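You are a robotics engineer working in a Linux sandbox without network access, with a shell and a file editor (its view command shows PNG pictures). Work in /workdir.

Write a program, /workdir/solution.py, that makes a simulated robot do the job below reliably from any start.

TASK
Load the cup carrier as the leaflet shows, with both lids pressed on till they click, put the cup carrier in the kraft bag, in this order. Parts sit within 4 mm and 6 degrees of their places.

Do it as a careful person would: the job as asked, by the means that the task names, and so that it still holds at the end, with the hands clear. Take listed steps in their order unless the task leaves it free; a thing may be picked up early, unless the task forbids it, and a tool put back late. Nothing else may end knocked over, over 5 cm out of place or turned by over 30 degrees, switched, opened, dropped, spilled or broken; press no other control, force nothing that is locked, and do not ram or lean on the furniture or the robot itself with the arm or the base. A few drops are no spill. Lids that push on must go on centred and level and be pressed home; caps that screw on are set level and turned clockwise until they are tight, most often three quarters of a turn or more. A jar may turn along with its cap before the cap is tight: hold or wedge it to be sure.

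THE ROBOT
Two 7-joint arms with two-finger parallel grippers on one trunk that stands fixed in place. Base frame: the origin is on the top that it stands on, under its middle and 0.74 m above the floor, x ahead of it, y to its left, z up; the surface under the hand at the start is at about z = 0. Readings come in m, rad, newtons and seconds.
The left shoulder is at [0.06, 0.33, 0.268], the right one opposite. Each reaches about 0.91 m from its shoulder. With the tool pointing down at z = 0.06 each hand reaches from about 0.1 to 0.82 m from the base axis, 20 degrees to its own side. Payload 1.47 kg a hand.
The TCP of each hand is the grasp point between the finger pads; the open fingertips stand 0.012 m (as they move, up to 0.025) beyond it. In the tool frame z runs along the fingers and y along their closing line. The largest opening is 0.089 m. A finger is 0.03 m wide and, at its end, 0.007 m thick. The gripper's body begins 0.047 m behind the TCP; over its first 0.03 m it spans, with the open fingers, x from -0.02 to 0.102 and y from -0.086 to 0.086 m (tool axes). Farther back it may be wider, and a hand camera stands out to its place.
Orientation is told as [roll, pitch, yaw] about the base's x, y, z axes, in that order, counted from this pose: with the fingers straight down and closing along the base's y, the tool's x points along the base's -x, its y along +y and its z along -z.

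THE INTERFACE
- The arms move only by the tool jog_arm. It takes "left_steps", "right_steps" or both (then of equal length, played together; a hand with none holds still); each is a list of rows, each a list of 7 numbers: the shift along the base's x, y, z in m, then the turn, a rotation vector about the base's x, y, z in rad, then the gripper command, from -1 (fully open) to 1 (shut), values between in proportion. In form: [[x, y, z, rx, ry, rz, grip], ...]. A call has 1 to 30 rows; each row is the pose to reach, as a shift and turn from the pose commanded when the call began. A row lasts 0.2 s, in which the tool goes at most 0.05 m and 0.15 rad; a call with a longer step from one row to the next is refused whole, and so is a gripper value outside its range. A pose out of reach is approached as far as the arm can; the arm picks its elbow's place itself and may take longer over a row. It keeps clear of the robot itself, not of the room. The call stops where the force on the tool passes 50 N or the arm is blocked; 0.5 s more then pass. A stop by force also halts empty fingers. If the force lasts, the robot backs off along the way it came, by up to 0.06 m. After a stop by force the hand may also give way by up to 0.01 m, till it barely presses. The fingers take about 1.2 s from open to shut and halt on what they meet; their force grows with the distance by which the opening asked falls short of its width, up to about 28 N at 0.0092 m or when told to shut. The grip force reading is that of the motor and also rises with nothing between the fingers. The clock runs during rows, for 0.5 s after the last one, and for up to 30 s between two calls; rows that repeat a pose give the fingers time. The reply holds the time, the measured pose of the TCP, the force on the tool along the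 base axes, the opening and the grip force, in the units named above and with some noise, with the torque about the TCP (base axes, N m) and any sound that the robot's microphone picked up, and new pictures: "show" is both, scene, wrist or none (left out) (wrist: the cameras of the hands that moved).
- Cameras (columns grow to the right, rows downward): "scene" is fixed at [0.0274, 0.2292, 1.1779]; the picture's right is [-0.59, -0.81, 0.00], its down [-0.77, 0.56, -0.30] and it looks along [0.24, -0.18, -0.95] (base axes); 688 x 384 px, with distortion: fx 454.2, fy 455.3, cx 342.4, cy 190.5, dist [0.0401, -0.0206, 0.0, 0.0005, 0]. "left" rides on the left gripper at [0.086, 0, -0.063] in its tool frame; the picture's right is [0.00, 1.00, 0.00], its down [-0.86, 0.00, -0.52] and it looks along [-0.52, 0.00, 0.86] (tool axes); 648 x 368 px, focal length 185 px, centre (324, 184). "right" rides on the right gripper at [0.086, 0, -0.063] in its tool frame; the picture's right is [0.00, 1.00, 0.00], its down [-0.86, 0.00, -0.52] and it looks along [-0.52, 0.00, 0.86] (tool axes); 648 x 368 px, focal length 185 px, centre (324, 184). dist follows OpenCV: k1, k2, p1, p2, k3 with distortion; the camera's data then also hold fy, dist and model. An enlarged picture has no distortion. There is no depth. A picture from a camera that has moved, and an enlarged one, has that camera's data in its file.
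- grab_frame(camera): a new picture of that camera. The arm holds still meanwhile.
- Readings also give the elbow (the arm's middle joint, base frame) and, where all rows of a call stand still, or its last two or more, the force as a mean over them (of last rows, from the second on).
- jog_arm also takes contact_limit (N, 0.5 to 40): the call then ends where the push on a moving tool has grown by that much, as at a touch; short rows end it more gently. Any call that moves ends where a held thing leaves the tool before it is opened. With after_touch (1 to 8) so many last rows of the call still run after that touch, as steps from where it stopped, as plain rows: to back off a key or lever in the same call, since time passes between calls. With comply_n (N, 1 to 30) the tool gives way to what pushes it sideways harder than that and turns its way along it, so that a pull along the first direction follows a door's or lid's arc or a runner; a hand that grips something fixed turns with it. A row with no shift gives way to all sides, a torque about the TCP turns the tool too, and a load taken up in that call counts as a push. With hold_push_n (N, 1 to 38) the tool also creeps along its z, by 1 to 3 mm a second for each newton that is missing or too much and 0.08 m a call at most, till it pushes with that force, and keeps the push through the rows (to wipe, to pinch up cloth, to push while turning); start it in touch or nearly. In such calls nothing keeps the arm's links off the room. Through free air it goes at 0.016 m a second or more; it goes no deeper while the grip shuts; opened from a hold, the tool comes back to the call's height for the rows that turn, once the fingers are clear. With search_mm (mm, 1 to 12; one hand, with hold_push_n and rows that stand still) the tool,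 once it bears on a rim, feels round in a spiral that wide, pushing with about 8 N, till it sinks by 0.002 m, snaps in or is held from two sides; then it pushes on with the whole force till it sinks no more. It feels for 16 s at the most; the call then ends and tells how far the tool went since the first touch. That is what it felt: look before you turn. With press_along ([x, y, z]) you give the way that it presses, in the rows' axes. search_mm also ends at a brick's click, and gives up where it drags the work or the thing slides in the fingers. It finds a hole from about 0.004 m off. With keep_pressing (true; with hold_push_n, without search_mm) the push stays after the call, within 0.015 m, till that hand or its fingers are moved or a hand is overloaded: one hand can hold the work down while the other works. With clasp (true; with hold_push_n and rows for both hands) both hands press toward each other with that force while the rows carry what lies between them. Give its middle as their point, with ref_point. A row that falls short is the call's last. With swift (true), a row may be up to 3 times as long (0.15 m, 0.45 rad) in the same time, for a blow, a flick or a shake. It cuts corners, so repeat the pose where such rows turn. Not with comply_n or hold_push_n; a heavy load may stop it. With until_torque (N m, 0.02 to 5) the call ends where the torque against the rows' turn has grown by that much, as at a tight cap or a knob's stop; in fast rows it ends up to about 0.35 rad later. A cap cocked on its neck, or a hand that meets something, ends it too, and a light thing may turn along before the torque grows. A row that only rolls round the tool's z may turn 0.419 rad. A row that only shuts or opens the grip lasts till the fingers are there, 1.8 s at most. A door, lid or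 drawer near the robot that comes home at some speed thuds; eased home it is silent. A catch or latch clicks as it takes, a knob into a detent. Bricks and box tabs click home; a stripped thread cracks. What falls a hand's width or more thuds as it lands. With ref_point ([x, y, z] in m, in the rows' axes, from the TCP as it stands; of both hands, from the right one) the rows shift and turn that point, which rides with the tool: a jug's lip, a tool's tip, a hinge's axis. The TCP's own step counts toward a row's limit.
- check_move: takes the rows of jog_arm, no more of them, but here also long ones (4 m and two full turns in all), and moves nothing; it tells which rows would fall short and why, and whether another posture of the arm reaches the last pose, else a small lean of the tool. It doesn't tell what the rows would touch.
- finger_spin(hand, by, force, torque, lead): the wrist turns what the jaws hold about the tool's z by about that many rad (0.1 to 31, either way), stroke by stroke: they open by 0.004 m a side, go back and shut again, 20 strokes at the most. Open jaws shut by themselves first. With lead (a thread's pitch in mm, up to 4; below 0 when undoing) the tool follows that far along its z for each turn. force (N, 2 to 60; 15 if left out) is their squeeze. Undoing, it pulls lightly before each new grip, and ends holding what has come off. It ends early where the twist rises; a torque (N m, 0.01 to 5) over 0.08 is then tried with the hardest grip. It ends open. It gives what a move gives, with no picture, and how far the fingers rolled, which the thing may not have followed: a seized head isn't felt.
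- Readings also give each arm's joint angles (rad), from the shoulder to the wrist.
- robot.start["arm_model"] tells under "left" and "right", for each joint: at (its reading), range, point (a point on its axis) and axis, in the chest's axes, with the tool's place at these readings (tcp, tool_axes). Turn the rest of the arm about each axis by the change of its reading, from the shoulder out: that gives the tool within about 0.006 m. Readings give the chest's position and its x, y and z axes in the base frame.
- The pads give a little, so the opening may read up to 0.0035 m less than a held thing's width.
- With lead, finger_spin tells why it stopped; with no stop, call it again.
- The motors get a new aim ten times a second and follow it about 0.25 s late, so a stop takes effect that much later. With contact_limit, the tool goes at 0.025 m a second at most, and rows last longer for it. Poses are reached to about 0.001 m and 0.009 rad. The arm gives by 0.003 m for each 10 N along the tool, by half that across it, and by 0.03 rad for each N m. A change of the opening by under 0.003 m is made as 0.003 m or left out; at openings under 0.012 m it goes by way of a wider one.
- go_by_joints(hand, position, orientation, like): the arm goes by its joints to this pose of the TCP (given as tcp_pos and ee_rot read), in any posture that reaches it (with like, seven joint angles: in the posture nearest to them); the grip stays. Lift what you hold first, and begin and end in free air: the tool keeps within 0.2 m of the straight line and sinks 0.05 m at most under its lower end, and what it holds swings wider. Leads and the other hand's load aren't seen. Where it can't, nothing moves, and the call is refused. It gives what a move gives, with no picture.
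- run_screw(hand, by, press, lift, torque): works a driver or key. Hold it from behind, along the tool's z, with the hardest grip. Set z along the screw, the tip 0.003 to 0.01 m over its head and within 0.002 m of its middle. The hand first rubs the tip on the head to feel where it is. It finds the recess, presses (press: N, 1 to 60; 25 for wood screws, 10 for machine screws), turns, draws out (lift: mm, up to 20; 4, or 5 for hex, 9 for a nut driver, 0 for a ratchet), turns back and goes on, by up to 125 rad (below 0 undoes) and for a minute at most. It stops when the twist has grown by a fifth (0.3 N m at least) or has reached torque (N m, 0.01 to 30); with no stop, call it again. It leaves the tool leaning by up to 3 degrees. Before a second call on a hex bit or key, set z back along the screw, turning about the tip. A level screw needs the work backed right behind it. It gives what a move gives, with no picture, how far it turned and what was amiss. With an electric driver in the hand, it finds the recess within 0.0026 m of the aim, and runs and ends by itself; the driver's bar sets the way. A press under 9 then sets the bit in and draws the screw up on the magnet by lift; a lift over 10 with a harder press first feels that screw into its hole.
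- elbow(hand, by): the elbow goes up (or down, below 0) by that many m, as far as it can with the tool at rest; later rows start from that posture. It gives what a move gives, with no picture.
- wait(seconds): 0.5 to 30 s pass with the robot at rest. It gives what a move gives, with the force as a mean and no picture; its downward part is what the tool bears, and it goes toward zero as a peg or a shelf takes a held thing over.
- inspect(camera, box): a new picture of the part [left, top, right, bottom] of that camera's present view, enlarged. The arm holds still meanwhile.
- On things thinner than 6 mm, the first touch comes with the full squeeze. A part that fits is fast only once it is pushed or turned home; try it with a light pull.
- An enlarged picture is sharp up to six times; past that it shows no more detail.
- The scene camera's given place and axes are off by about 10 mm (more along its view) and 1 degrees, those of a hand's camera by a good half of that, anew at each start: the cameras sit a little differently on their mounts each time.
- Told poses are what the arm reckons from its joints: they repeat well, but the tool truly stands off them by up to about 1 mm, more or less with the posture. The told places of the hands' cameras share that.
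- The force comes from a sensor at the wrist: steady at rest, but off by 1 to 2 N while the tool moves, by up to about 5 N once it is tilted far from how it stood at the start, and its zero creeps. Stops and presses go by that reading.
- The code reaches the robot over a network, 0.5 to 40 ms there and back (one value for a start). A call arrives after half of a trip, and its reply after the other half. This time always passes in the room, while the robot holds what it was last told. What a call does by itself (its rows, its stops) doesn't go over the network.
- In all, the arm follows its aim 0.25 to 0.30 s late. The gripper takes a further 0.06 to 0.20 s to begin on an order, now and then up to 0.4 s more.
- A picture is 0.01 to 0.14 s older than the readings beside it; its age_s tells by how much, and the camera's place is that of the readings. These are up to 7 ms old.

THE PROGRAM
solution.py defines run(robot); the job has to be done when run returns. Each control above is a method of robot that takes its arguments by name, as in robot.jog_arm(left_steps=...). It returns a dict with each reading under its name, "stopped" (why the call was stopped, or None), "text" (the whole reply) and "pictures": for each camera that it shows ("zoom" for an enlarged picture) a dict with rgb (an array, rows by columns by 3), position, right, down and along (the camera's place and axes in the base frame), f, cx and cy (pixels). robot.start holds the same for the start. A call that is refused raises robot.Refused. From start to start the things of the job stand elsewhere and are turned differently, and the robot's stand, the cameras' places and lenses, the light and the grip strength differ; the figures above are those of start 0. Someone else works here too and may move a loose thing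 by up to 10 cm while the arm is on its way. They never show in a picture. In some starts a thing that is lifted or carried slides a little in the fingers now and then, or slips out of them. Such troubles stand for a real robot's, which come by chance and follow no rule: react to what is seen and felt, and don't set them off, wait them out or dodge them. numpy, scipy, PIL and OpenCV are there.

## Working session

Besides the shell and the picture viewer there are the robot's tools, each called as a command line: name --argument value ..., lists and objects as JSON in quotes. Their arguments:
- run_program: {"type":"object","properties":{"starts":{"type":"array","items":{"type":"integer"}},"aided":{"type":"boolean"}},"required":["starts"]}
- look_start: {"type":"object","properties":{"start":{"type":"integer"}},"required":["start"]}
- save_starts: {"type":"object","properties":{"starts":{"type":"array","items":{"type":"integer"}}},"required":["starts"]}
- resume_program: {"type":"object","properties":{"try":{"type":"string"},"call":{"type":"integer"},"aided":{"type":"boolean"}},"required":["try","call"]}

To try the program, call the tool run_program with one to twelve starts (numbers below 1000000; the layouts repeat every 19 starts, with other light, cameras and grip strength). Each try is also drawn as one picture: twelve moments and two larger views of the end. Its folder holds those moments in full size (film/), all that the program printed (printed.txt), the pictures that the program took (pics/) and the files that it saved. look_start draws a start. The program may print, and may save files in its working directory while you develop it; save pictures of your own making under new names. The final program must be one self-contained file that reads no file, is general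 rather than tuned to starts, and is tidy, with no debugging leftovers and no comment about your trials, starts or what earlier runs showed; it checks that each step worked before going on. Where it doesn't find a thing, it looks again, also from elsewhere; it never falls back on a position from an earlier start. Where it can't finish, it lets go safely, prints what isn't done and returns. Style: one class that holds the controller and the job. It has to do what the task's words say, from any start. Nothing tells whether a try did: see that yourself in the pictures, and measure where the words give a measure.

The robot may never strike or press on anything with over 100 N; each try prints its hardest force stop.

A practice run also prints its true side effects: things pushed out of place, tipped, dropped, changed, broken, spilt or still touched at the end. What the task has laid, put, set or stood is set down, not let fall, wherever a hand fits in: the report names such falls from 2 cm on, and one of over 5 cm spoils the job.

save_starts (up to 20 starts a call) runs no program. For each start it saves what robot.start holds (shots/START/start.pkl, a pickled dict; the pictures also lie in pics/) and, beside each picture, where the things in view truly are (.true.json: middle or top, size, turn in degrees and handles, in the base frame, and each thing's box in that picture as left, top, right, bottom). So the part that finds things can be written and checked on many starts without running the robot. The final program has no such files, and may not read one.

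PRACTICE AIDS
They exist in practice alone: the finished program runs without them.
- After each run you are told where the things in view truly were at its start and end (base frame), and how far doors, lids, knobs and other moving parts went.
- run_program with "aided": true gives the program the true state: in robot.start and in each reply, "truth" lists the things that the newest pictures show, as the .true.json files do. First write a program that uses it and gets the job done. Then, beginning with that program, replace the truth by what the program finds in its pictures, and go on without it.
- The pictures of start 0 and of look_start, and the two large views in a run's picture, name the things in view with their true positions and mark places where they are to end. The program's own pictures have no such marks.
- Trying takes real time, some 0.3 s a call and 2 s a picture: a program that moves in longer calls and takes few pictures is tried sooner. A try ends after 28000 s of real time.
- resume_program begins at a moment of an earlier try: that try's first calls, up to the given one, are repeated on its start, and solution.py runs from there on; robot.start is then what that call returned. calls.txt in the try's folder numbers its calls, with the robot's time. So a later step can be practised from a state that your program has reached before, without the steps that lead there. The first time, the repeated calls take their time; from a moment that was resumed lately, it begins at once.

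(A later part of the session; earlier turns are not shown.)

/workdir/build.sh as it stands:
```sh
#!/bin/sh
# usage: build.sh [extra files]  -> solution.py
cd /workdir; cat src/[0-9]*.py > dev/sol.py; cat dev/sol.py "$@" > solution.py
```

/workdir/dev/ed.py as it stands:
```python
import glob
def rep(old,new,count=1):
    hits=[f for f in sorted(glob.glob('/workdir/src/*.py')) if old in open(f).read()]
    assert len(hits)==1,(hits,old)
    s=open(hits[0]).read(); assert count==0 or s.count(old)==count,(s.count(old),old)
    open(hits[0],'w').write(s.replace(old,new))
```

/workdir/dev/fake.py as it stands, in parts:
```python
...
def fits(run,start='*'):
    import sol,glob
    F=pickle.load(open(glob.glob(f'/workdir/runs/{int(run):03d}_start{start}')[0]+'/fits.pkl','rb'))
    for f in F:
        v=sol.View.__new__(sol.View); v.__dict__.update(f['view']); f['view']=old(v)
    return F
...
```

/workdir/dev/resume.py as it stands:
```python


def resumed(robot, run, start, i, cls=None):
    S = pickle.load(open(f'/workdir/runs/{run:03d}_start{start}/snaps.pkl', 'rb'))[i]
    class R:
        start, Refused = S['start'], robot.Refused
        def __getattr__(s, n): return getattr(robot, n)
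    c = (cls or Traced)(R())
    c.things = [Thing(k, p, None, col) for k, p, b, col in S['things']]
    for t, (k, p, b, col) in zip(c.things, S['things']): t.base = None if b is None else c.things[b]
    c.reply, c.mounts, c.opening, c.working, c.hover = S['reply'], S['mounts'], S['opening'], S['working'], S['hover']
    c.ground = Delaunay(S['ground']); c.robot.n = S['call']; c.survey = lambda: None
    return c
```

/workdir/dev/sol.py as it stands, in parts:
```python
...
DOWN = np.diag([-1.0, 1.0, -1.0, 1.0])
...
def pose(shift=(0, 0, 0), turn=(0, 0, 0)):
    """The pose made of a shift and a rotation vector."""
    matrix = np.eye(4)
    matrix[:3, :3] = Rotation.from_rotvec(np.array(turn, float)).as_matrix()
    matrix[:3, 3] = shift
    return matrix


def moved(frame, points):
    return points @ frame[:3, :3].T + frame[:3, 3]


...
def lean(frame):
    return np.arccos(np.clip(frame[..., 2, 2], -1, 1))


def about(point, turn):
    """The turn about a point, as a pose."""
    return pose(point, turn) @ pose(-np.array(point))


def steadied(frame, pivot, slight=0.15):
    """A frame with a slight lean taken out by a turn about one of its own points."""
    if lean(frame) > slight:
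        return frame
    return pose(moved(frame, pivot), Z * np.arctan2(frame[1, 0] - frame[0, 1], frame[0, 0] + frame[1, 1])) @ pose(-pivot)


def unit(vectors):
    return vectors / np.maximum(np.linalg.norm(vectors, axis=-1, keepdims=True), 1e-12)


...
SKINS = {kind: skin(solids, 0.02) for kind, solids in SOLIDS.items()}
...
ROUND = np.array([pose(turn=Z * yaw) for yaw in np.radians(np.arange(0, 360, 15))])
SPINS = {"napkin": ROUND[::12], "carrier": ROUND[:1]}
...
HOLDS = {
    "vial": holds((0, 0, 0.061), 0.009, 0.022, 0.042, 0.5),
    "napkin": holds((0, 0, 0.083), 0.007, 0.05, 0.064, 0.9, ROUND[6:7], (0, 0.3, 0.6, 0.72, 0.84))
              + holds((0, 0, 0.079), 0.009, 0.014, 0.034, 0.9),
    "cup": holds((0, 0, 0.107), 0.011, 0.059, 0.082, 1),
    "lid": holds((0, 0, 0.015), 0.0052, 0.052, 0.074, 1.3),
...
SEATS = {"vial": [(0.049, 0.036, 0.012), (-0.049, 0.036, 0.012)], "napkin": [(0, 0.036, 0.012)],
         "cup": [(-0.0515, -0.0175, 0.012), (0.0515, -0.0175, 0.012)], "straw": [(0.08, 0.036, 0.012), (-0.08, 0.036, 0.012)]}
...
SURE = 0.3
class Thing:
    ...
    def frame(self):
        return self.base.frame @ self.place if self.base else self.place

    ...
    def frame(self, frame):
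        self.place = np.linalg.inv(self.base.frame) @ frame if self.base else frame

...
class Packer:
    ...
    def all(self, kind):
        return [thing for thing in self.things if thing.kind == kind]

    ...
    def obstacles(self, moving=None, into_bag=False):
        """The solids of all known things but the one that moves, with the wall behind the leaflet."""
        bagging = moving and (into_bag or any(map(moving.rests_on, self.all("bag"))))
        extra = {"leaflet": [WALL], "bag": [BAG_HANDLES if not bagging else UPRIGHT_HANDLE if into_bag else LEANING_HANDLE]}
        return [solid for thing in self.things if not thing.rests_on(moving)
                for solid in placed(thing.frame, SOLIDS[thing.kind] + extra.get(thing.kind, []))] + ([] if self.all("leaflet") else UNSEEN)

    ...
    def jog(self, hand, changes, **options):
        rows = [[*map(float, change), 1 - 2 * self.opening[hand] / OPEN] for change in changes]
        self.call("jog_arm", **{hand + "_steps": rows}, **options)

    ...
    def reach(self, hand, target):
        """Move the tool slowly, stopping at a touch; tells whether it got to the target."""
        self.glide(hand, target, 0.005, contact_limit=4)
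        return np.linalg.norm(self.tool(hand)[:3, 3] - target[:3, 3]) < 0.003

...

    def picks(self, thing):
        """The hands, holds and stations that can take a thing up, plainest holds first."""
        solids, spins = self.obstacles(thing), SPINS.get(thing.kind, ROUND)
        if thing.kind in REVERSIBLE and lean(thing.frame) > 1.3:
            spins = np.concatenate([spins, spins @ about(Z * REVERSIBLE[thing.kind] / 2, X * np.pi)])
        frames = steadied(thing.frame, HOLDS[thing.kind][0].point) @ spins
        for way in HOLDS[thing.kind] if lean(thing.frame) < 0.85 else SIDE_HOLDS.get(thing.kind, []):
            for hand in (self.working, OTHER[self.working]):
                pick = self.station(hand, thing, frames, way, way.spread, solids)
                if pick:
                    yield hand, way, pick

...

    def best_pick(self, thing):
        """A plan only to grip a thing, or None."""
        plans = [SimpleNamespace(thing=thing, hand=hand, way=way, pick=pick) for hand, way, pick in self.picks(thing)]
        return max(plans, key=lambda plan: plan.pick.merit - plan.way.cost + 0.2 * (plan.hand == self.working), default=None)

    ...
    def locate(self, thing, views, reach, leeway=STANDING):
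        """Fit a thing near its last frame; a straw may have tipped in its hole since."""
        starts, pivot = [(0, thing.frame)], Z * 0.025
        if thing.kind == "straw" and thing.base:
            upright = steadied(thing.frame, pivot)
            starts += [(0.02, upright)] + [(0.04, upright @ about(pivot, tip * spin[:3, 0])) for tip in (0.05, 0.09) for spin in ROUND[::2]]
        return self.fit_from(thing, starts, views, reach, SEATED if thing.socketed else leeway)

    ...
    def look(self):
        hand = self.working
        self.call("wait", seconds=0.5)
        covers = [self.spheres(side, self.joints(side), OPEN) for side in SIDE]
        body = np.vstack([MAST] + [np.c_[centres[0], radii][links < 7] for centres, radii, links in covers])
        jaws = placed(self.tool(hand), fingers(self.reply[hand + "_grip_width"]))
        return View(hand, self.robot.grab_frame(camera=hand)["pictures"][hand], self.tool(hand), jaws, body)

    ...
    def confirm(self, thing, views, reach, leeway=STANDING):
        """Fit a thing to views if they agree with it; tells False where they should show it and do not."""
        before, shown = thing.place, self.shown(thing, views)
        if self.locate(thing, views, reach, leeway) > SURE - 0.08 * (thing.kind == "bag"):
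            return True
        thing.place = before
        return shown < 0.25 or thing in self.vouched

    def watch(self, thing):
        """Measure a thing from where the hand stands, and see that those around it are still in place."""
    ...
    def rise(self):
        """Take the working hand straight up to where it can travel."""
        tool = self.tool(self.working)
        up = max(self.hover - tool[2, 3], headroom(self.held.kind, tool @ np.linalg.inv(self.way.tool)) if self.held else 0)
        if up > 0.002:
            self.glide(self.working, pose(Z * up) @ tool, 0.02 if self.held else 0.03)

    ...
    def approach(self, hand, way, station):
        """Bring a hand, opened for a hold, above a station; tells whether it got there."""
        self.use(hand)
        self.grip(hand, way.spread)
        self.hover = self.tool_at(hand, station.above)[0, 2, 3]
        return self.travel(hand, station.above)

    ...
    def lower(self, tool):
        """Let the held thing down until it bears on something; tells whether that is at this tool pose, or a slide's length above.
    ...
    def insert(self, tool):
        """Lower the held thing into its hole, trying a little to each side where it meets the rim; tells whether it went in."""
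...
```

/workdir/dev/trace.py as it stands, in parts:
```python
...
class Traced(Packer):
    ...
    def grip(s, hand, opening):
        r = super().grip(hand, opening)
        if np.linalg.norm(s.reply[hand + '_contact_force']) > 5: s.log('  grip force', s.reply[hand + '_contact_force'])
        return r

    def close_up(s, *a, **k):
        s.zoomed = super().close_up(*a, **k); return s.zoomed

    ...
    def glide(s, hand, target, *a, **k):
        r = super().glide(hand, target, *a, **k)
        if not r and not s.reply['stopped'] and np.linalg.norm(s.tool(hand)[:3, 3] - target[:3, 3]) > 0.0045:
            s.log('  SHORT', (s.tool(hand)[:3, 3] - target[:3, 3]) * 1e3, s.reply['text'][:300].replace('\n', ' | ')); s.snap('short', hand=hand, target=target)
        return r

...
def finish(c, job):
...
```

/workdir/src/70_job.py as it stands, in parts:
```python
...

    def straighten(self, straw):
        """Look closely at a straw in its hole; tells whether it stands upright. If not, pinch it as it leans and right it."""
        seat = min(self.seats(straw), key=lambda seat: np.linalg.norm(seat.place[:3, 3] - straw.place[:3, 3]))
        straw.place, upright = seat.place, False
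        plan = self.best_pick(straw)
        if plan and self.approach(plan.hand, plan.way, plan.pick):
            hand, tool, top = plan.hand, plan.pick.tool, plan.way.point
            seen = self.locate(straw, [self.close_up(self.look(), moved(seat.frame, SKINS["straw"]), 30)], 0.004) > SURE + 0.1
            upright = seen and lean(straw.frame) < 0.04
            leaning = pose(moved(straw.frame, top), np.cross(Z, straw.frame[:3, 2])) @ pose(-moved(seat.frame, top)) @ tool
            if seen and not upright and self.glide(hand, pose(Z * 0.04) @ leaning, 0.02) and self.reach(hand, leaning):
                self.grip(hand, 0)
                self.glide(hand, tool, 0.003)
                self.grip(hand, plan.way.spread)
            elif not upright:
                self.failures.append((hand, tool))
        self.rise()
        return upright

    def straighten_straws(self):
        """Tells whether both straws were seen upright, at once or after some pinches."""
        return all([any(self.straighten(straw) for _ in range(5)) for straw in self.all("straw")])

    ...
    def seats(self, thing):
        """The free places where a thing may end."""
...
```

```bash
cd /workdir && cat > /tmp/e4.py <<'E'
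import sys; sys.path.insert(0,'dev')
from ed import rep
rep('''            hand, tool, top = plan.hand, plan.pick.tool, plan.way.point
            seen = self.locate(straw, [self.close_up(self.look(), moved(seat.frame, SKINS["straw"]), 30)], 0.004) > SURE + 0.1
            upright = seen and lean(straw.frame) < 0.04
            leaning = pose(moved(straw.frame, top), np.cross(Z, straw.frame[:3, 2])) @ pose(-moved(seat.frame, top)) @ tool
            if seen and not upright and self.glide(hand, pose(Z * 0.04) @ leaning, 0.02) and self.reach(hand, leaning):
                self.grip(hand, 0)
                self.glide(hand, tool, 0.003)
                self.grip(hand, plan.way.spread)
            elif not upright:
                self.failures.append((hand, tool))
''','''            hand, hold, view = plan.hand, np.linalg.inv(seat.frame) @ plan.pick.tool, self.look()
            self.confirm(straw.base, [self.close_up(view, moved(straw.base.frame, SKINS["carrier"]))], 0.008)
            seen = self.locate(straw, [self.close_up(view, moved(seat.frame, SKINS["straw"]), 30)], 0.004) > SURE + 0.1
            upright = seen and lean(straw.frame) < 0.04
            tool = steadied(straw.frame, SOCKET) @ hold
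            leaning = about(moved(straw.frame, SOCKET), 0.85 * np.cross(Z, straw.frame[:3, 2])) @ tool
            if seen and not upright and self.glide(hand, pose(Z * 0.04) @ leaning, 0.02) and self.reach(hand, leaning):
                self.grip(hand, 0)
                self.glide(hand, pose(Z * 0.005) @ tool, 0.005)
                self.lower(tool)
                self.grip(hand, plan.way.spread)
            elif not upright:
                self.failures.append((hand, plan.pick.tool))
''')
rep('''        starts, pivot = [(0, thing.frame)], Z * 0.025
        if thing.kind == "straw" and thing.base:
            upright = steadied(thing.frame, pivot)
            starts += [(0.02, upright)] + [(0.04, upright @ about(pivot, tip * spin[:3, 0])) for tip in (0.05, 0.09) for spin in ROUND[::2]]
''','''        starts = [(0, thing.frame)]
        if thing.kind == "straw" and thing.base:
            upright = steadied(thing.frame, SOCKET)
            starts += [(0.02, upright)] + [(0.04, upright @ about(SOCKET, tip * spin[:3, 0])) for tip in (0.05, 0.09) for spin in ROUND[::2]]
''')
rep('''PLATE = 0.05
''','''PLATE = 0.05
# The point of a straw about which it tips in its hole.
SOCKET = Z * 0.025
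''')
E
python3 /tmp/e4.py; cat > /tmp/x9.py <<'E'


class Watch(Traced):
    def show(s, tag):
        T = s.robot.grab_frame(camera=s.working)['truth']
        print(tag, [((np.array(t['centre'][:2]) * 1e3).round().astype(int).tolist(), t.get('yaw')) for t in T if t['name'] in ('cup carrier', 'kraft bag')], [t['tilt'] for t in T if 'paper' in t['name']], end=' | ')
    def straighten(s, straw):
        r = super().straighten(straw); s.n += not r; return r
    def straighten_straws(s):
        rng = np.random.default_rng(1)
        for k in range(12):
            straw = s.all('straw')[k % 2]; s.n = 0
            ok = any(s.straighten(straw) for _ in range(5)); s.show((ok, s.n)); print()
            plan = s.best_pick(straw); hand, tool = plan.hand, plan.pick.tool
            a = rng.uniform(0, 2 * np.pi)
            s.approach(hand, plan.way, plan.pick); s.glide(hand, tool, 0.02); s.grip(hand, 0)
            s.glide(hand, about(moved(straw.frame, SOCKET), 0.075 * np.array([np.cos(a), np.sin(a), 0])) @ tool, 0.005); s.grip(hand, plan.way.spread); s.rise(); s.show('tipped')
        return True
    def park(s, hand): return True


def run(robot):
    run_, start, i = map(int, open('/tmp/which').read().split())
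    c = resumed(robot, run_, start, i, Watch); finish(c, c.work)
E
./build.sh dev/trace.py dev/resume.py /tmp/x9.py
```

```text
(no output)
```

resume_program --try "061_start153" --call 391 --aided true

```text
start 153: the program ran to its end; ended at 877 s after 225 calls; force stops 0; side effects: none; picture: runs/064_start153/film.png
truly, at the start (base frame, m): cup carrier middle [0.315, -0.249, 0.089], turned -103.0 degrees; black tea cup middle [0.352, -0.047, 0.058], turned 69.0 degrees; syrup vial middle [0.094, 0.166, 0.035], turned -49.0 degrees; green tea cup middle [0.244, 0.286, 0.058], turned -59.0 degrees; syrup vial middle [0.365, 0.191, 0.035], turned -105.0 degrees; paper-wrapped straw middle [0.423, 0.115, 0.08], turned -84.0 degrees; paper-wrapped straw middle [0.373, 0.109, 0.08], turned -84.0 degrees; napkin bundle middle [0.298, 0.101, 0.05], turned -174.0 degrees; sip lid middle [0.075, -0.171, 0.01], turned 110.0 degrees; sip lid middle [0.24, -0.079, 0.01], turned 123.0 degrees; kraft bag middle [0.259, -0.51, 0.075]
truly, at the end (base frame, m): cup carrier middle [0.237, -0.512, 0.089], turned -103.0 degrees; black tea cup middle [0.231, -0.457, 0.07], turned 9.0 degrees; syrup vial middle [0.262, -0.568, 0.047], turned -44.0 degrees; green tea cup middle [0.208, -0.559, 0.07], turned 163.0 degrees; syrup vial middle [0.283, -0.472, 0.047], turned -118.0 degrees; paper-wrapped straw middle [0.252, -0.602, 0.087], turned -32.0 degrees; paper-wrapped straw middle [0.296, -0.441, 0.087], turned -107.0 degrees; napkin bundle middle [0.274, -0.52, 0.057], turned 76.0 degrees; sip lid middle [0.231, -0.457, 0.132], turned -24.0 degrees; sip lid middle [0.208, -0.559, 0.132], turned 48.0 degrees; kraft bag middle [0.266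, -0.505, 0.075]
(True, 1) [([258, -512], -91.0), ([261, -511], None)] [5, 0] | 
tipped [([259, -512], -91.0), ([261, -511], None)] [5, 5] | (True, 1) [([255, -507], -90.0), ([261, -511], None)] [0, 5] | 
tipped [([256, -507], -90.0), ([261, -511], None)] [4, 5] | (True, 2) [([248, -513], -92.0), ([261, -511], None)] [0, 0] | 
tipped [([234, -515], -98.0), ([267, -506], None)] [0, 6] | (False, 5) [([231, -506], -97.0), ([263, -506], None)] [4, 5] | 
tipped [([231, -506], -97.0), ([264, -506], None)] [4, 6] | (True, 2) [([233, -516], -101.0), ([263, -506], None)] [5, 4] | 
tipped [([236, -512], -103.0), ([265, -505], None)] [5, 5] | (False, 5) [([237, -512], -103.0), ([266, -505], None)] [5, 5] | 
Traceback (most recent call last):
  File "solution.py", line 1699, in pack
    if not self.straighten_straws():
           ~~~~~~~~~~~~~~~~~~~~~~^^
  File "solution.py", line 1909, in straighten_straws
    plan = s.best_pick(straw); hand, tool = plan.hand, plan.pick.tool
                                            ^^^^^^^^^
AttributeError: 'NoneType' object has no attribute 'hand'
```

```bash
cd /workdir && cat > /tmp/e5.py <<'E'
import sys,re; sys.path.insert(0,'dev')
from ed import rep
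s=open('src/70_job.py').read()
a=s.index('    def straighten(self, straw):'); b=s.index('    def straighten_straws')
s=s[:a]+'''    def straighten(self, straw):
        """Look closely at a straw in its hole; tells whether it stands upright.

        If not, the fingers close loosely round it along its lean, so that it settles back on its foot.
        """
        seat = min(self.seats(straw), key=lambda seat: np.linalg.norm(seat.place[:3, 3] - straw.place[:3, 3]))
        leaning, straw.place = straw.place, seat.place
        plan = self.best_pick(straw, ROUND[np.abs(ROUND[:, :2, 1] @ leaning[:2, 2]) > 0.95 * lean(leaning) - 0.002])
        straw.place, upright = leaning, False
        if plan and self.approach(plan.hand, plan.way, plan.pick):
            hand, tool = plan.hand, plan.pick.tool
            seen = self.locate(straw, [self.close_up(self.look(), moved(seat.frame, SKINS["straw"]), 30)], 0.004) > SURE + 0.1
            upright = seen and lean(straw.frame) < 0.04
            aligned = seen and not upright and abs(unit(straw.frame[:2, 2]) @ tool[:2, 1]) > 0.8
            if aligned and self.glide(hand, pose(Z * 0.04) @ tool, 0.02) and self.reach(hand, tool):
                self.grip(hand, CAGE)
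                self.grip(hand, plan.way.spread)
        self.rise()
        return upright

'''+s[b:]
open('src/70_job.py','w').write(s)
rep('''    def picks(self, thing):
        """The hands, holds and stations that can take a thing up, plainest holds first."""
        solids, spins = self.obstacles(thing), SPINS.get(thing.kind, ROUND)
''','''    def picks(self, thing, spins=None):
        """The hands, holds and stations that can take a thing up, plainest holds first."""
        solids = self.obstacles(thing)
        spins = SPINS.get(thing.kind, ROUND) if spins is None else spins
''')
rep('def best_pick(self, thing):','def best_pick(self, thing, spins=None):')
rep('in self.picks(thing)]','in self.picks(thing, spins)]')
rep('for _ in range(5)) for straw','for _ in range(9)) for straw')
rep('''SOCKET = Z * 0.025
''','''SOCKET = Z * 0.025
CAGE = 0.014
''')
E
python3 /tmp/e5.py; cat > /tmp/x9.py <<'E'


class Watch(Traced):
    def show(s, tag):
        T = s.robot.grab_frame(camera=s.working)['truth']
        print(tag, [((np.array(t['centre'][:2]) * 1e3).round().astype(int).tolist(), t.get('yaw')) for t in T if t['name'] in ('cup carrier',)], [t['tilt'] for t in T if 'paper' in t['name']], end=' | ')
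    def straighten(s, straw):
        n = s.robot.n; r = super().straighten(straw); s.n += 'T' if r else 'p' if s.robot.n - n > 7 else 'l' if s.robot.n - n > 2 else 'x'; return r
    def straighten_straws(s):
        rng = np.random.default_rng(1)
        for k in range(10):
            s.n = ''
            ok = super().straighten_straws(); s.show((ok, s.n)); print()
            car = s.all('carrier')[0]; s.failures = []
            way = HOLDS['carrier'][0]; pick = s.plan(car, s.seats(car), [('right', w, SimpleNamespace(merit=1, margin=1)) for w in HOLDS['carrier']])
            way, hand = pick.way, 'right'; tool = car.frame @ way.tool
            a = rng.uniform(0, 2 * np.pi); v = np.array([np.cos(a), np.sin(a), 0, 0, 0, 0]); up = np.r_[0, 0, 0.003, 0, 0, 0]
            s.grip(hand, way.spread); s.glide(hand, pose(Z * 0.18) @ tool, 0.02); s.glide(hand, tool, 0.02); s.grip(hand, 0)
            s.jog(hand, [up, up - 0.003 * v, up - 0.006 * v, up - 0.006 * v, up + 0.006 * v, up + 0.006 * v, up + 0.003 * v, up, up * 0.5, up * 0]); s.grip(hand, way.spread); s.rise()
            s.watch(car); s.show('tipped')
        return True
    def park(s, hand): return True


def run(robot):
    run_, start, i = map(int, open('/tmp/which').read().split())
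    c = resumed(robot, run_, start, i, Watch); finish(c, c.work)
E
./build.sh dev/trace.py dev/resume.py /tmp/x9.py
```

```text
(no output)
```

resume_program --try "061_start153" --call 391 --aided true

```text
start 153: the program ran to its end; ended at 941 s after 290 calls; force stops 0; side effects: none; picture: runs/065_start153/film.png
truly, at the start (base frame, m): cup carrier middle [0.315, -0.249, 0.089], turned -103.0 degrees; black tea cup middle [0.352, -0.047, 0.058], turned 69.0 degrees; syrup vial middle [0.094, 0.166, 0.035], turned -49.0 degrees; green tea cup middle [0.244, 0.286, 0.058], turned -59.0 degrees; syrup vial middle [0.365, 0.191, 0.035], turned -105.0 degrees; paper-wrapped straw middle [0.423, 0.115, 0.08], turned -84.0 degrees; paper-wrapped straw middle [0.373, 0.109, 0.08], turned -84.0 degrees; napkin bundle middle [0.298, 0.101, 0.05], turned -174.0 degrees; sip lid middle [0.075, -0.171, 0.01], turned 110.0 degrees; sip lid middle [0.24, -0.079, 0.01], turned 123.0 degrees; kraft bag middle [0.259, -0.51, 0.075]
truly, at the end (base frame, m): cup carrier middle [0.274, -0.519, 0.089], turned -92.0 degrees; black tea cup middle [0.258, -0.467, 0.07], turned 21.0 degrees; syrup vial middle [0.309, -0.57, 0.047], turned -35.0 degrees; green tea cup middle [0.254, -0.571, 0.07], turned 174.0 degrees; syrup vial middle [0.311, -0.471, 0.047], turned -103.0 degrees; paper-wrapped straw middle [0.309, -0.6, 0.087], turned -7.0 degrees; paper-wrapped straw middle [0.314, -0.441, 0.087], turned -122.0 degrees; napkin bundle middle [0.311, -0.52, 0.057], turned 88.0 degrees; sip lid middle [0.258, -0.467, 0.132], turned -13.0 degrees; sip lid middle [0.254, -0.571, 0.132], turned 60.0 degrees; kraft bag middle [0.26, -0.516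, 0.082]
(True, 'lpTpT') [([261, -510], -91.0)] [0, 0] | 
tipped [([262, -509], -90.0)] [0, 0] | (True, 'TT') [([263, -509], -90.0)] [0, 0] | 
tipped [([263, -510], -90.0)] [0, 0] | (True, 'TT') [([263, -510], -90.0)] [0, 0] | 
tipped [([268, -512], -90.0)] [5, 0] | (True, 'TlplpT') [([268, -512], -90.0)] [0, 0] | 
tipped [([269, -514], -90.0)] [0, 0] | (True, 'TT') [([269, -514], -90.0)] [0, 0] | 
tipped [([270, -515], -91.0)] [0, 4] | (True, 'lpTT') [([271, -515], -91.0)] [0, 0] | 
tipped [([270, -515], -91.0)] [0, 0] | (True, 'TT') [([270, -515], -91.0)] [0, 0] | 
tipped [([271, -517], -91.0)] [0, 0] | (True, 'TT') [([271, -517], -91.0)] [0, 0] | 
tipped [([272, -518], -91.0)] [0, 0] | (True, 'TT') [([272, -518], -91.0)] [0] | 
tipped [([273, -518], -91.0)] [0, 0] | (True, 'TT') [([273, -518], -91.0)] [0, 0] | 
tipped [([274, -519], -92.0)] [0, 0] |
```

```bash
cd /workdir && python3 - <<'E'
s=open('/tmp/x9.py').read()
a=s.index("            s.jog(hand, [up, up - 0.003"); b=s.index("s.grip(hand, way.spread); s.rise()")
s=s[:a]+"            s.jog(hand, [np.r_[0, 0, 0.012 * min(abs(q) * 3, 1), 0.1 * q * v[:3]] for q in (0.2, 0.4, 0.7, 1, 1, 1, 1, 0.8, 0.6, 0.4, 0.3, 0.2, 0.1, 0.05, 0)], ref_point=[0.015, 0, -0.17]); "+s[b:]
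open('/tmp/x9.py','w').write(s)
E
./build.sh dev/trace.py dev/resume.py /tmp/x9.py
```

```text
(no output)
```

resume_program --try "061_start153" --call 391 --aided true

```text
start 153: the program ran to its end; ended at 1173 s after 454 calls; force stops 0; side effects: order bag was pushed out of place; order bag is still touched; syrup vial does not stay where it was left; order straw does not stay where it was left; order napkins does not stay where it was left; picture: runs/066_start153/film.png
truly, at the start (base frame, m): cup carrier middle [0.315, -0.249, 0.089], turned -103.0 degrees; black tea cup middle [0.352, -0.047, 0.058], turned 69.0 degrees; syrup vial middle [0.094, 0.166, 0.035], turned -49.0 degrees; green tea cup middle [0.244, 0.286, 0.058], turned -59.0 degrees; syrup vial middle [0.365, 0.191, 0.035], turned -105.0 degrees; paper-wrapped straw middle [0.423, 0.115, 0.08], turned -84.0 degrees; paper-wrapped straw middle [0.373, 0.109, 0.08], turned -84.0 degrees; napkin bundle middle [0.298, 0.101, 0.05], turned -174.0 degrees; sip lid middle [0.075, -0.171, 0.01], turned 110.0 degrees; sip lid middle [0.24, -0.079, 0.01], turned 123.0 degrees; kraft bag middle [0.259, -0.51, 0.075]
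truly, at the end (base frame, m): cup carrier middle [0.312, -0.519, 0.106], turned -90.0 degrees; black tea cup middle [0.291, -0.467, 0.094], turned 24.0 degrees; green tea cup middle [0.291, -0.571, 0.096], turned 176.0 degrees; sip lid middle [0.317, -0.466, 0.15], turned -13.0 degrees; sip lid middle [0.317, -0.57, 0.152], turned 65.0 degrees; kraft bag middle [0.309, -0.505, 0.102]
(True, 'lpTpT') [([261, -510], -91.0)] [0, 0] | 
tipped [([259, -511], -89.0)] [0, 0] | (True, 'TT') [([259, -511], -89.0)] [0, 0] | 
tipped [([259, -512], -90.0)] [4, 4] | (True, 'pTlpT') [([259, -512], -90.0)] [0, 0] | 
tipped [([260, -512], -90.0)] [5, 5] | (False, 'lpppppppplpT') [([259, -513], -90.0)] [0, 0] | 
tipped [([260, -513], -91.0)] [5, 5] | (True, 'pTlpT') [([260, -513], -91.0)] [0, 0] | 
tipped [([261, -513], -92.0)] [0, 4] | (True, 'ppppTT') [([260, -514], -92.0)] [0, 0] | 
tipped [([261, -515], -93.0)] [0, 4] | (True, 'lpTT') [([261, -515], -93.0)] [0, 0] | 
tipped [([263, -515], -93.0)] [4, 0] | (True, 'TpT') [([263, -515], -93.0)] [0, 0] | 
tipped [([264, -516], -93.0)] [0, 0] | (True, 'TT') [([264, -516], -93.0)] [0, 0] | 
tipped [([264, -517], -94.0)] [0, 0] | (True, 'TT') [([264, -517], -94.0)] [0, 0] | 
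Traceback (most recent call last):
  File "solution.py", line 1915, in straighten_straws
    s.watch(car); s.show('tipped')
    ~~~~~~~^^^^^
  File "solution.py", line 1328, in watch
    raise Missing(thing)
<run_path>.Missing: <<run_path>.Thing object at 0x7f8cbcc5e490>
```

```bash
cd /workdir && grep -E "multi straw|STRAIGHTEN" runs/066_start153/trace.txt | sed -n 20,75p | cut -c1-110; cat > /tmp/t37.py <<'E'
import sys; sys.path.insert(0,'dev')
from fake import *
from sol import *
F=fits(66,153)
for i,f in enumerate(F):
    if f['kind']=='straw' and f['view'].focal>190:
        T=[x for x in f['truth'] if 'wrapped' in x['name']]; C=[x for x in f['truth'] if x['name']=='cup carrier'][0]
        tr=min(T,key=lambda x:np.linalg.norm(x['centre']-moved(f['after'],Z*0.075)))
        car=pose((*C['centre'][:2],0),Z*np.radians(C['yaw'])); hole=min((moved(car,np.array(p)) for p in SEATS['straw']),key=lambda p:np.linalg.norm(p[:2]-tr['centre'][:2]))
        tool=f['view'].tool
        if tr['tilt']>2: print(i,f['call'],'true off',((tr['centre']-hole)[:2]*1e3).round(1),tr['tilt'],'est',np.degrees(f['after'][:2,2]).round(1),'closing',tool[:2,1].round(2),'lean %.0f'%np.degrees(lean(tool@DOWN)),'tool-hole',((tool[:2,3]-hole[:2])*1e3).round(1))
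E
python3 /tmp/t37.py
```

```text
 480   696 STRAIGHTEN False 5 calls
 485   701    fit#14 multi straw q 0.73 err [ 1.4 -0.4  1.5] tilt 4.7/4
 490   711 STRAIGHTEN False 10 calls
 495   714    fit#15 multi straw q 0.69 err [ 1.6 -0.7  1.8] tilt 0.5/0
 495   714 STRAIGHTEN True 5 calls
 512   737    fit#18 multi straw q 0.78 err [0.5 0.8 1.5] tilt 5.2/5
 512   737 STRAIGHTEN False 5 calls
 517   743    fit#19 multi straw q 0.94 err [1.8 0.7 1.6] tilt 4.5/5
 522   752 STRAIGHTEN False 10 calls
 527   756    fit#20 multi straw q 0.91 err [1.7 0.7 2. ] tilt 4.8/4
 532   765 STRAIGHTEN False 10 calls
 537   770    fit#21 multi straw q 0.88 err [ 2.1 -0.5  2.4] tilt 4.6/5
 542   779 STRAIGHTEN False 10 calls
 547   783    fit#22 multi straw q 0.91 err [2.6 0.5 2.2] tilt 4.9/5
 552   792 STRAIGHTEN False 10 calls
 557   796    fit#23 multi straw q 0.94 err [1.6 0.3 2.6] tilt 4.9/5
 562   805 STRAIGHTEN False 10 calls
 567   809    fit#24 multi straw q 0.94 err [2.  0.3 2.6] tilt 5.0/5
 572   818 STRAIGHTEN False 10 calls
 577   822    fit#25 multi straw q 0.94 err [2.1 0.3 2.7] tilt 5.0/5
 582   831 STRAIGHTEN False 10 calls
 587   835    fit#26 multi straw q 0.95 err [1.5 0.3 2.8] tilt 5.0/5
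 592   844 STRAIGHTEN False 10 calls
 597   849    fit#27 multi straw q 0.80 err [ 1.4 -1.1  1.6] tilt 4.5/5
 597   849 STRAIGHTEN False 5 calls
 602   854    fit#28 multi straw q 0.73 err [ 1.6 -0.4  1.6] tilt 4.9/5
 607   863 STRAIGHTEN False 10 calls
 612   867    fit#29 multi straw q 0.69 err [ 1.8 -0.6  1.8] tilt 0.4/0
 612   867 STRAIGHTEN True 5 calls
 629   887    fit#32 multi straw q 0.90 err [2.2 0.2 3.2] tilt 4.7/5
 634   896 STRAIGHTEN False 10 calls
 639   900    fit#33 multi straw q 0.77 err [ 1.6 -0.4  3.1] tilt 0.1/0
 639   900 STRAIGHTEN True 5 calls
 644   905    fit#34 multi straw q 0.85 err [ 1.  -0.6  1.7] tilt 5.4/5
 644   905 STRAIGHTEN False 5 calls
 649   910    fit#35 multi straw q 0.77 err [1.3 0.2 1.7] tilt 5.8/5
 654   920 STRAIGHTEN False 10 calls
 659   923    fit#36 multi straw q 0.69 err [ 2.  -0.2  2. ] tilt 0.4/0
 659   923 STRAIGHTEN True 5 calls
 676   945    fit#39 multi straw q 0.91 err [2.3 1.  3. ] tilt 4.2/4
 681   954 STRAIGHTEN False 10 calls
 686   958    fit#40 multi straw q 0.94 err [2.2 0.6 3.3] tilt 4.5/5
 691   967 STRAIGHTEN False 10 calls
 696   971    fit#41 multi straw q 0.94 err [2.3 0.4 3.5] tilt 5.1/5
 701   980 STRAIGHTEN False 10 calls
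 706   984    fit#42 multi straw q 0.93 err [2.5 0.4 3.3] tilt 4.9/5
 711   993 STRAIGHTEN False 10 calls
 716   996    fit#43 multi straw q 0.89 err [2.7 0.9 3.7] tilt 0.5/0
 716   996 STRAIGHTEN True 5 calls
 721  1002    fit#44 multi straw q 0.81 err [ 0.7 -0.7  1.9] tilt 0.2/0
 721  1002 STRAIGHTEN True 5 calls
 738  1026    fit#47 multi straw q 0.70 err [ 2.1 -1.4  2.9] tilt 3.7/4
 738  1026 STRAIGHTEN False 5 calls
 743  1031    fit#48 multi straw q 0.85 err [ 2.3 -0.3  2.9] tilt 3.8/4
 748  1040 STRAIGHTEN False 10 calls
 753  1044    fit#49 multi straw q 0.78 err [ 1.6 -0.5  2.9] tilt 0.4/0
0 396 true off [ 2.6 -5.4] 6 est [ 1.8 -5.5] closing [-1.   -0.01] lean 17 tool-hole [ 1.2 -0.8]
1 401 true off [ 2.6 -5.4] 6 est [ 1.1 -5.6] closing [ 0. -1.] lean 8 tool-hole [ 0.8 -0.2]
3 416 true off [3.4 4.6] 5 est [2.1 4.7] closing [ 0. -1.] lean 9 tool-hole [4.7 0.7]
11 465 true off [ 0. -4.] 4 est [-0.8 -4.4] closing [-0. -1.] lean 9 tool-hole [ 2.1 -1. ]
13 480 true off [ 1. -4.] 4 est [-0.8 -4.3] closing [-0.87 -0.49] lean 17 tool-hole [ 1.3 -0.1]
14 485 true off [ 1. -4.] 4 est [-0.8 -4.7] closing [-0.01 -1.  ] lean 9 tool-hole [ 1.6 -0.2]
18 512 true off [ 5. -3.] 5 est [ 4.  -3.3] closing [-1.    0.02] lean 17 tool-hole [ 3.  -2.1]
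19 517 true off [ 5. -3.] 5 est [ 3.2 -3.3] closing [ 0.48 -0.88] lean 17 tool-hole [ 2.5 -2.2]
20 527 true off [ 1. -5.] 4 est [-0.5 -4.8] closing [ 0.48 -0.88] lean 17 tool-hole [ 2.6 -1.6]
21 537 true off [ 4. -4.] 5 est [ 2.6 -3.9] closing [-0.02 -1.  ] lean 9 tool-hole [ 2.5 -1.6]
22 547 true off [ 5. -3.] 5 est [ 3.5 -3.5] closing [ 0.48 -0.88] lean 17 tool-hole [ 2.3 -1.5]
23 557 true off [ 5. -4.] 5 est [ 2.6 -4.1] closing [ 0.48 -0.88] lean 17 tool-hole [ 4.  -1.5]
24 567 true off [ 5. -4.] 5 est [ 2.7 -4.2] closing [ 0.48 -0.88] lean 17 tool-hole [ 3.2 -1.1]
25 577 true off [ 5. -4.] 5 est [ 2.8 -4.2] closing [ 0.48 -0.88] lean 17 tool-hole [ 3.3 -1.6]
26 587 true off [ 5. -4.] 5 est [ 2.7 -4.3] closing [ 0.48 -0.88] lean 17 tool-hole [ 3.3 -1.9]
27 597 true off [-0. -4.] 5 est [-0.7 -4.5] closing [-0.72 -0.69] lean 17 tool-hole [ 0.5 -0.6]
28 602 true off [-0. -4.] 5 est [-0.7 -4.8] closing [-0.02 -1.  ] lean 9 tool-hole [ 0.6 -0.2]
32 629 true off [ 0.6 -4.4] 5 est [-0.1 -4.7] closing [ 0.47 -0.88] lean 17 tool-hole [ 2.5 -1.5]
34 644 true off [-0.6 -5.4] 5 est [-1.7 -5.1] closing [-0.88 -0.48] lean 17 tool-hole [ 0.9 -1.2]
35 649 true off [-0.6 -5.4] 5 est [-1.7 -5.6] closing [-0.03 -1.  ] lean 9 tool-hole [ 0.5 -1.1]
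39 676 true off [ 4.2 -2.7] 4 est [ 3.1 -2.8] closing [ 0.46 -0.89] lean 17 tool-hole [ 1.7 -1.6]
40 686 true off [ 4.2 -3.7] 5 est [ 2.5 -3.8] closing [ 0.46 -0.89] lean 17 tool-hole [ 2.6 -1.4]
41 696 true off [ 3.2 -4.7] 5 est [ 1.9 -4.7] closing [ 0.46 -0.89] lean 17 tool-hole [ 2.6 -1.3]
42 706 true off [ 4.2 -3.7] 5 est [ 2.5 -4.2] closing [ 0.46 -0.89] lean 17 tool-hole [ 2.8 -1.7]
47 738 true off [ 1.9 -3. ] 4 est [ 1.2 -3.5] closing [-0.54 -0.84] lean 26 tool-hole [ 2.7 -1.1]
48 743 true off [ 1.9 -3. ] 4 est [ 1.1 -3.6] closing [ 0.21 -0.98] lean 17 tool-hole [ 2.1 -1. ]
54 780 true off [-2.8 -2.2] 4 est [-4.  -2.4] closing [-0.89 -0.45] lean 17 tool-hole [ 0.9 -1. ]
```

```bash
cd /workdir && ls && wc -l src/*.py && cat build.sh && grep -n "def \|^[A-Z_]* = " src/70_job.py | head -120
```

```text
build.sh
cams.py
data
dev
ov.py
pics
runs
shots
solution.py
src
start0
   190 src/00_head.py
    98 src/10_things.py
   146 src/12_edges.py
    98 src/15_class.py
    97 src/20_kin.py
   162 src/30_motion.py
   205 src/40_plan.py
   206 src/50_see.py
   182 src/60_find.py
   329 src/70_job.py
  1713 total
#!/bin/sh
# usage: build.sh [extra files]  -> solution.py
cd /workdir; cat src/[0-9]*.py > dev/sol.py; cat dev/sol.py "$@" > solution.py
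4:    def rise(self):
11:    def check_grip(self):
23:    def measure_grasp(self, view):
34:    def approach(self, hand, way, station):
41:    def pinch(self, thing, way):
58:    def take(self, plan):
77:    def hand_over(self):
82:        def level_with(hand, tool):
101:    def felt(self):
106:    def lower(self, tool):
117:    def insert(self, tool):
127:    def press_on(self, tool):
155:    def put(self, plan):
184:    def straighten(self, straw):
204:    def straighten_straws(self):
208:    def push(self, thing):
222:    def let_go(self):
237:    def seats(self, thing):
250:    def seated(self, thing):
257:    def undone(self):
261:    def advance(self, part):
277:    def give_up(self, hand, station, target):
282:    def recover(self, part, missing):
298:    def pack(self):
318:    def work(self):
328:def run(robot):
```

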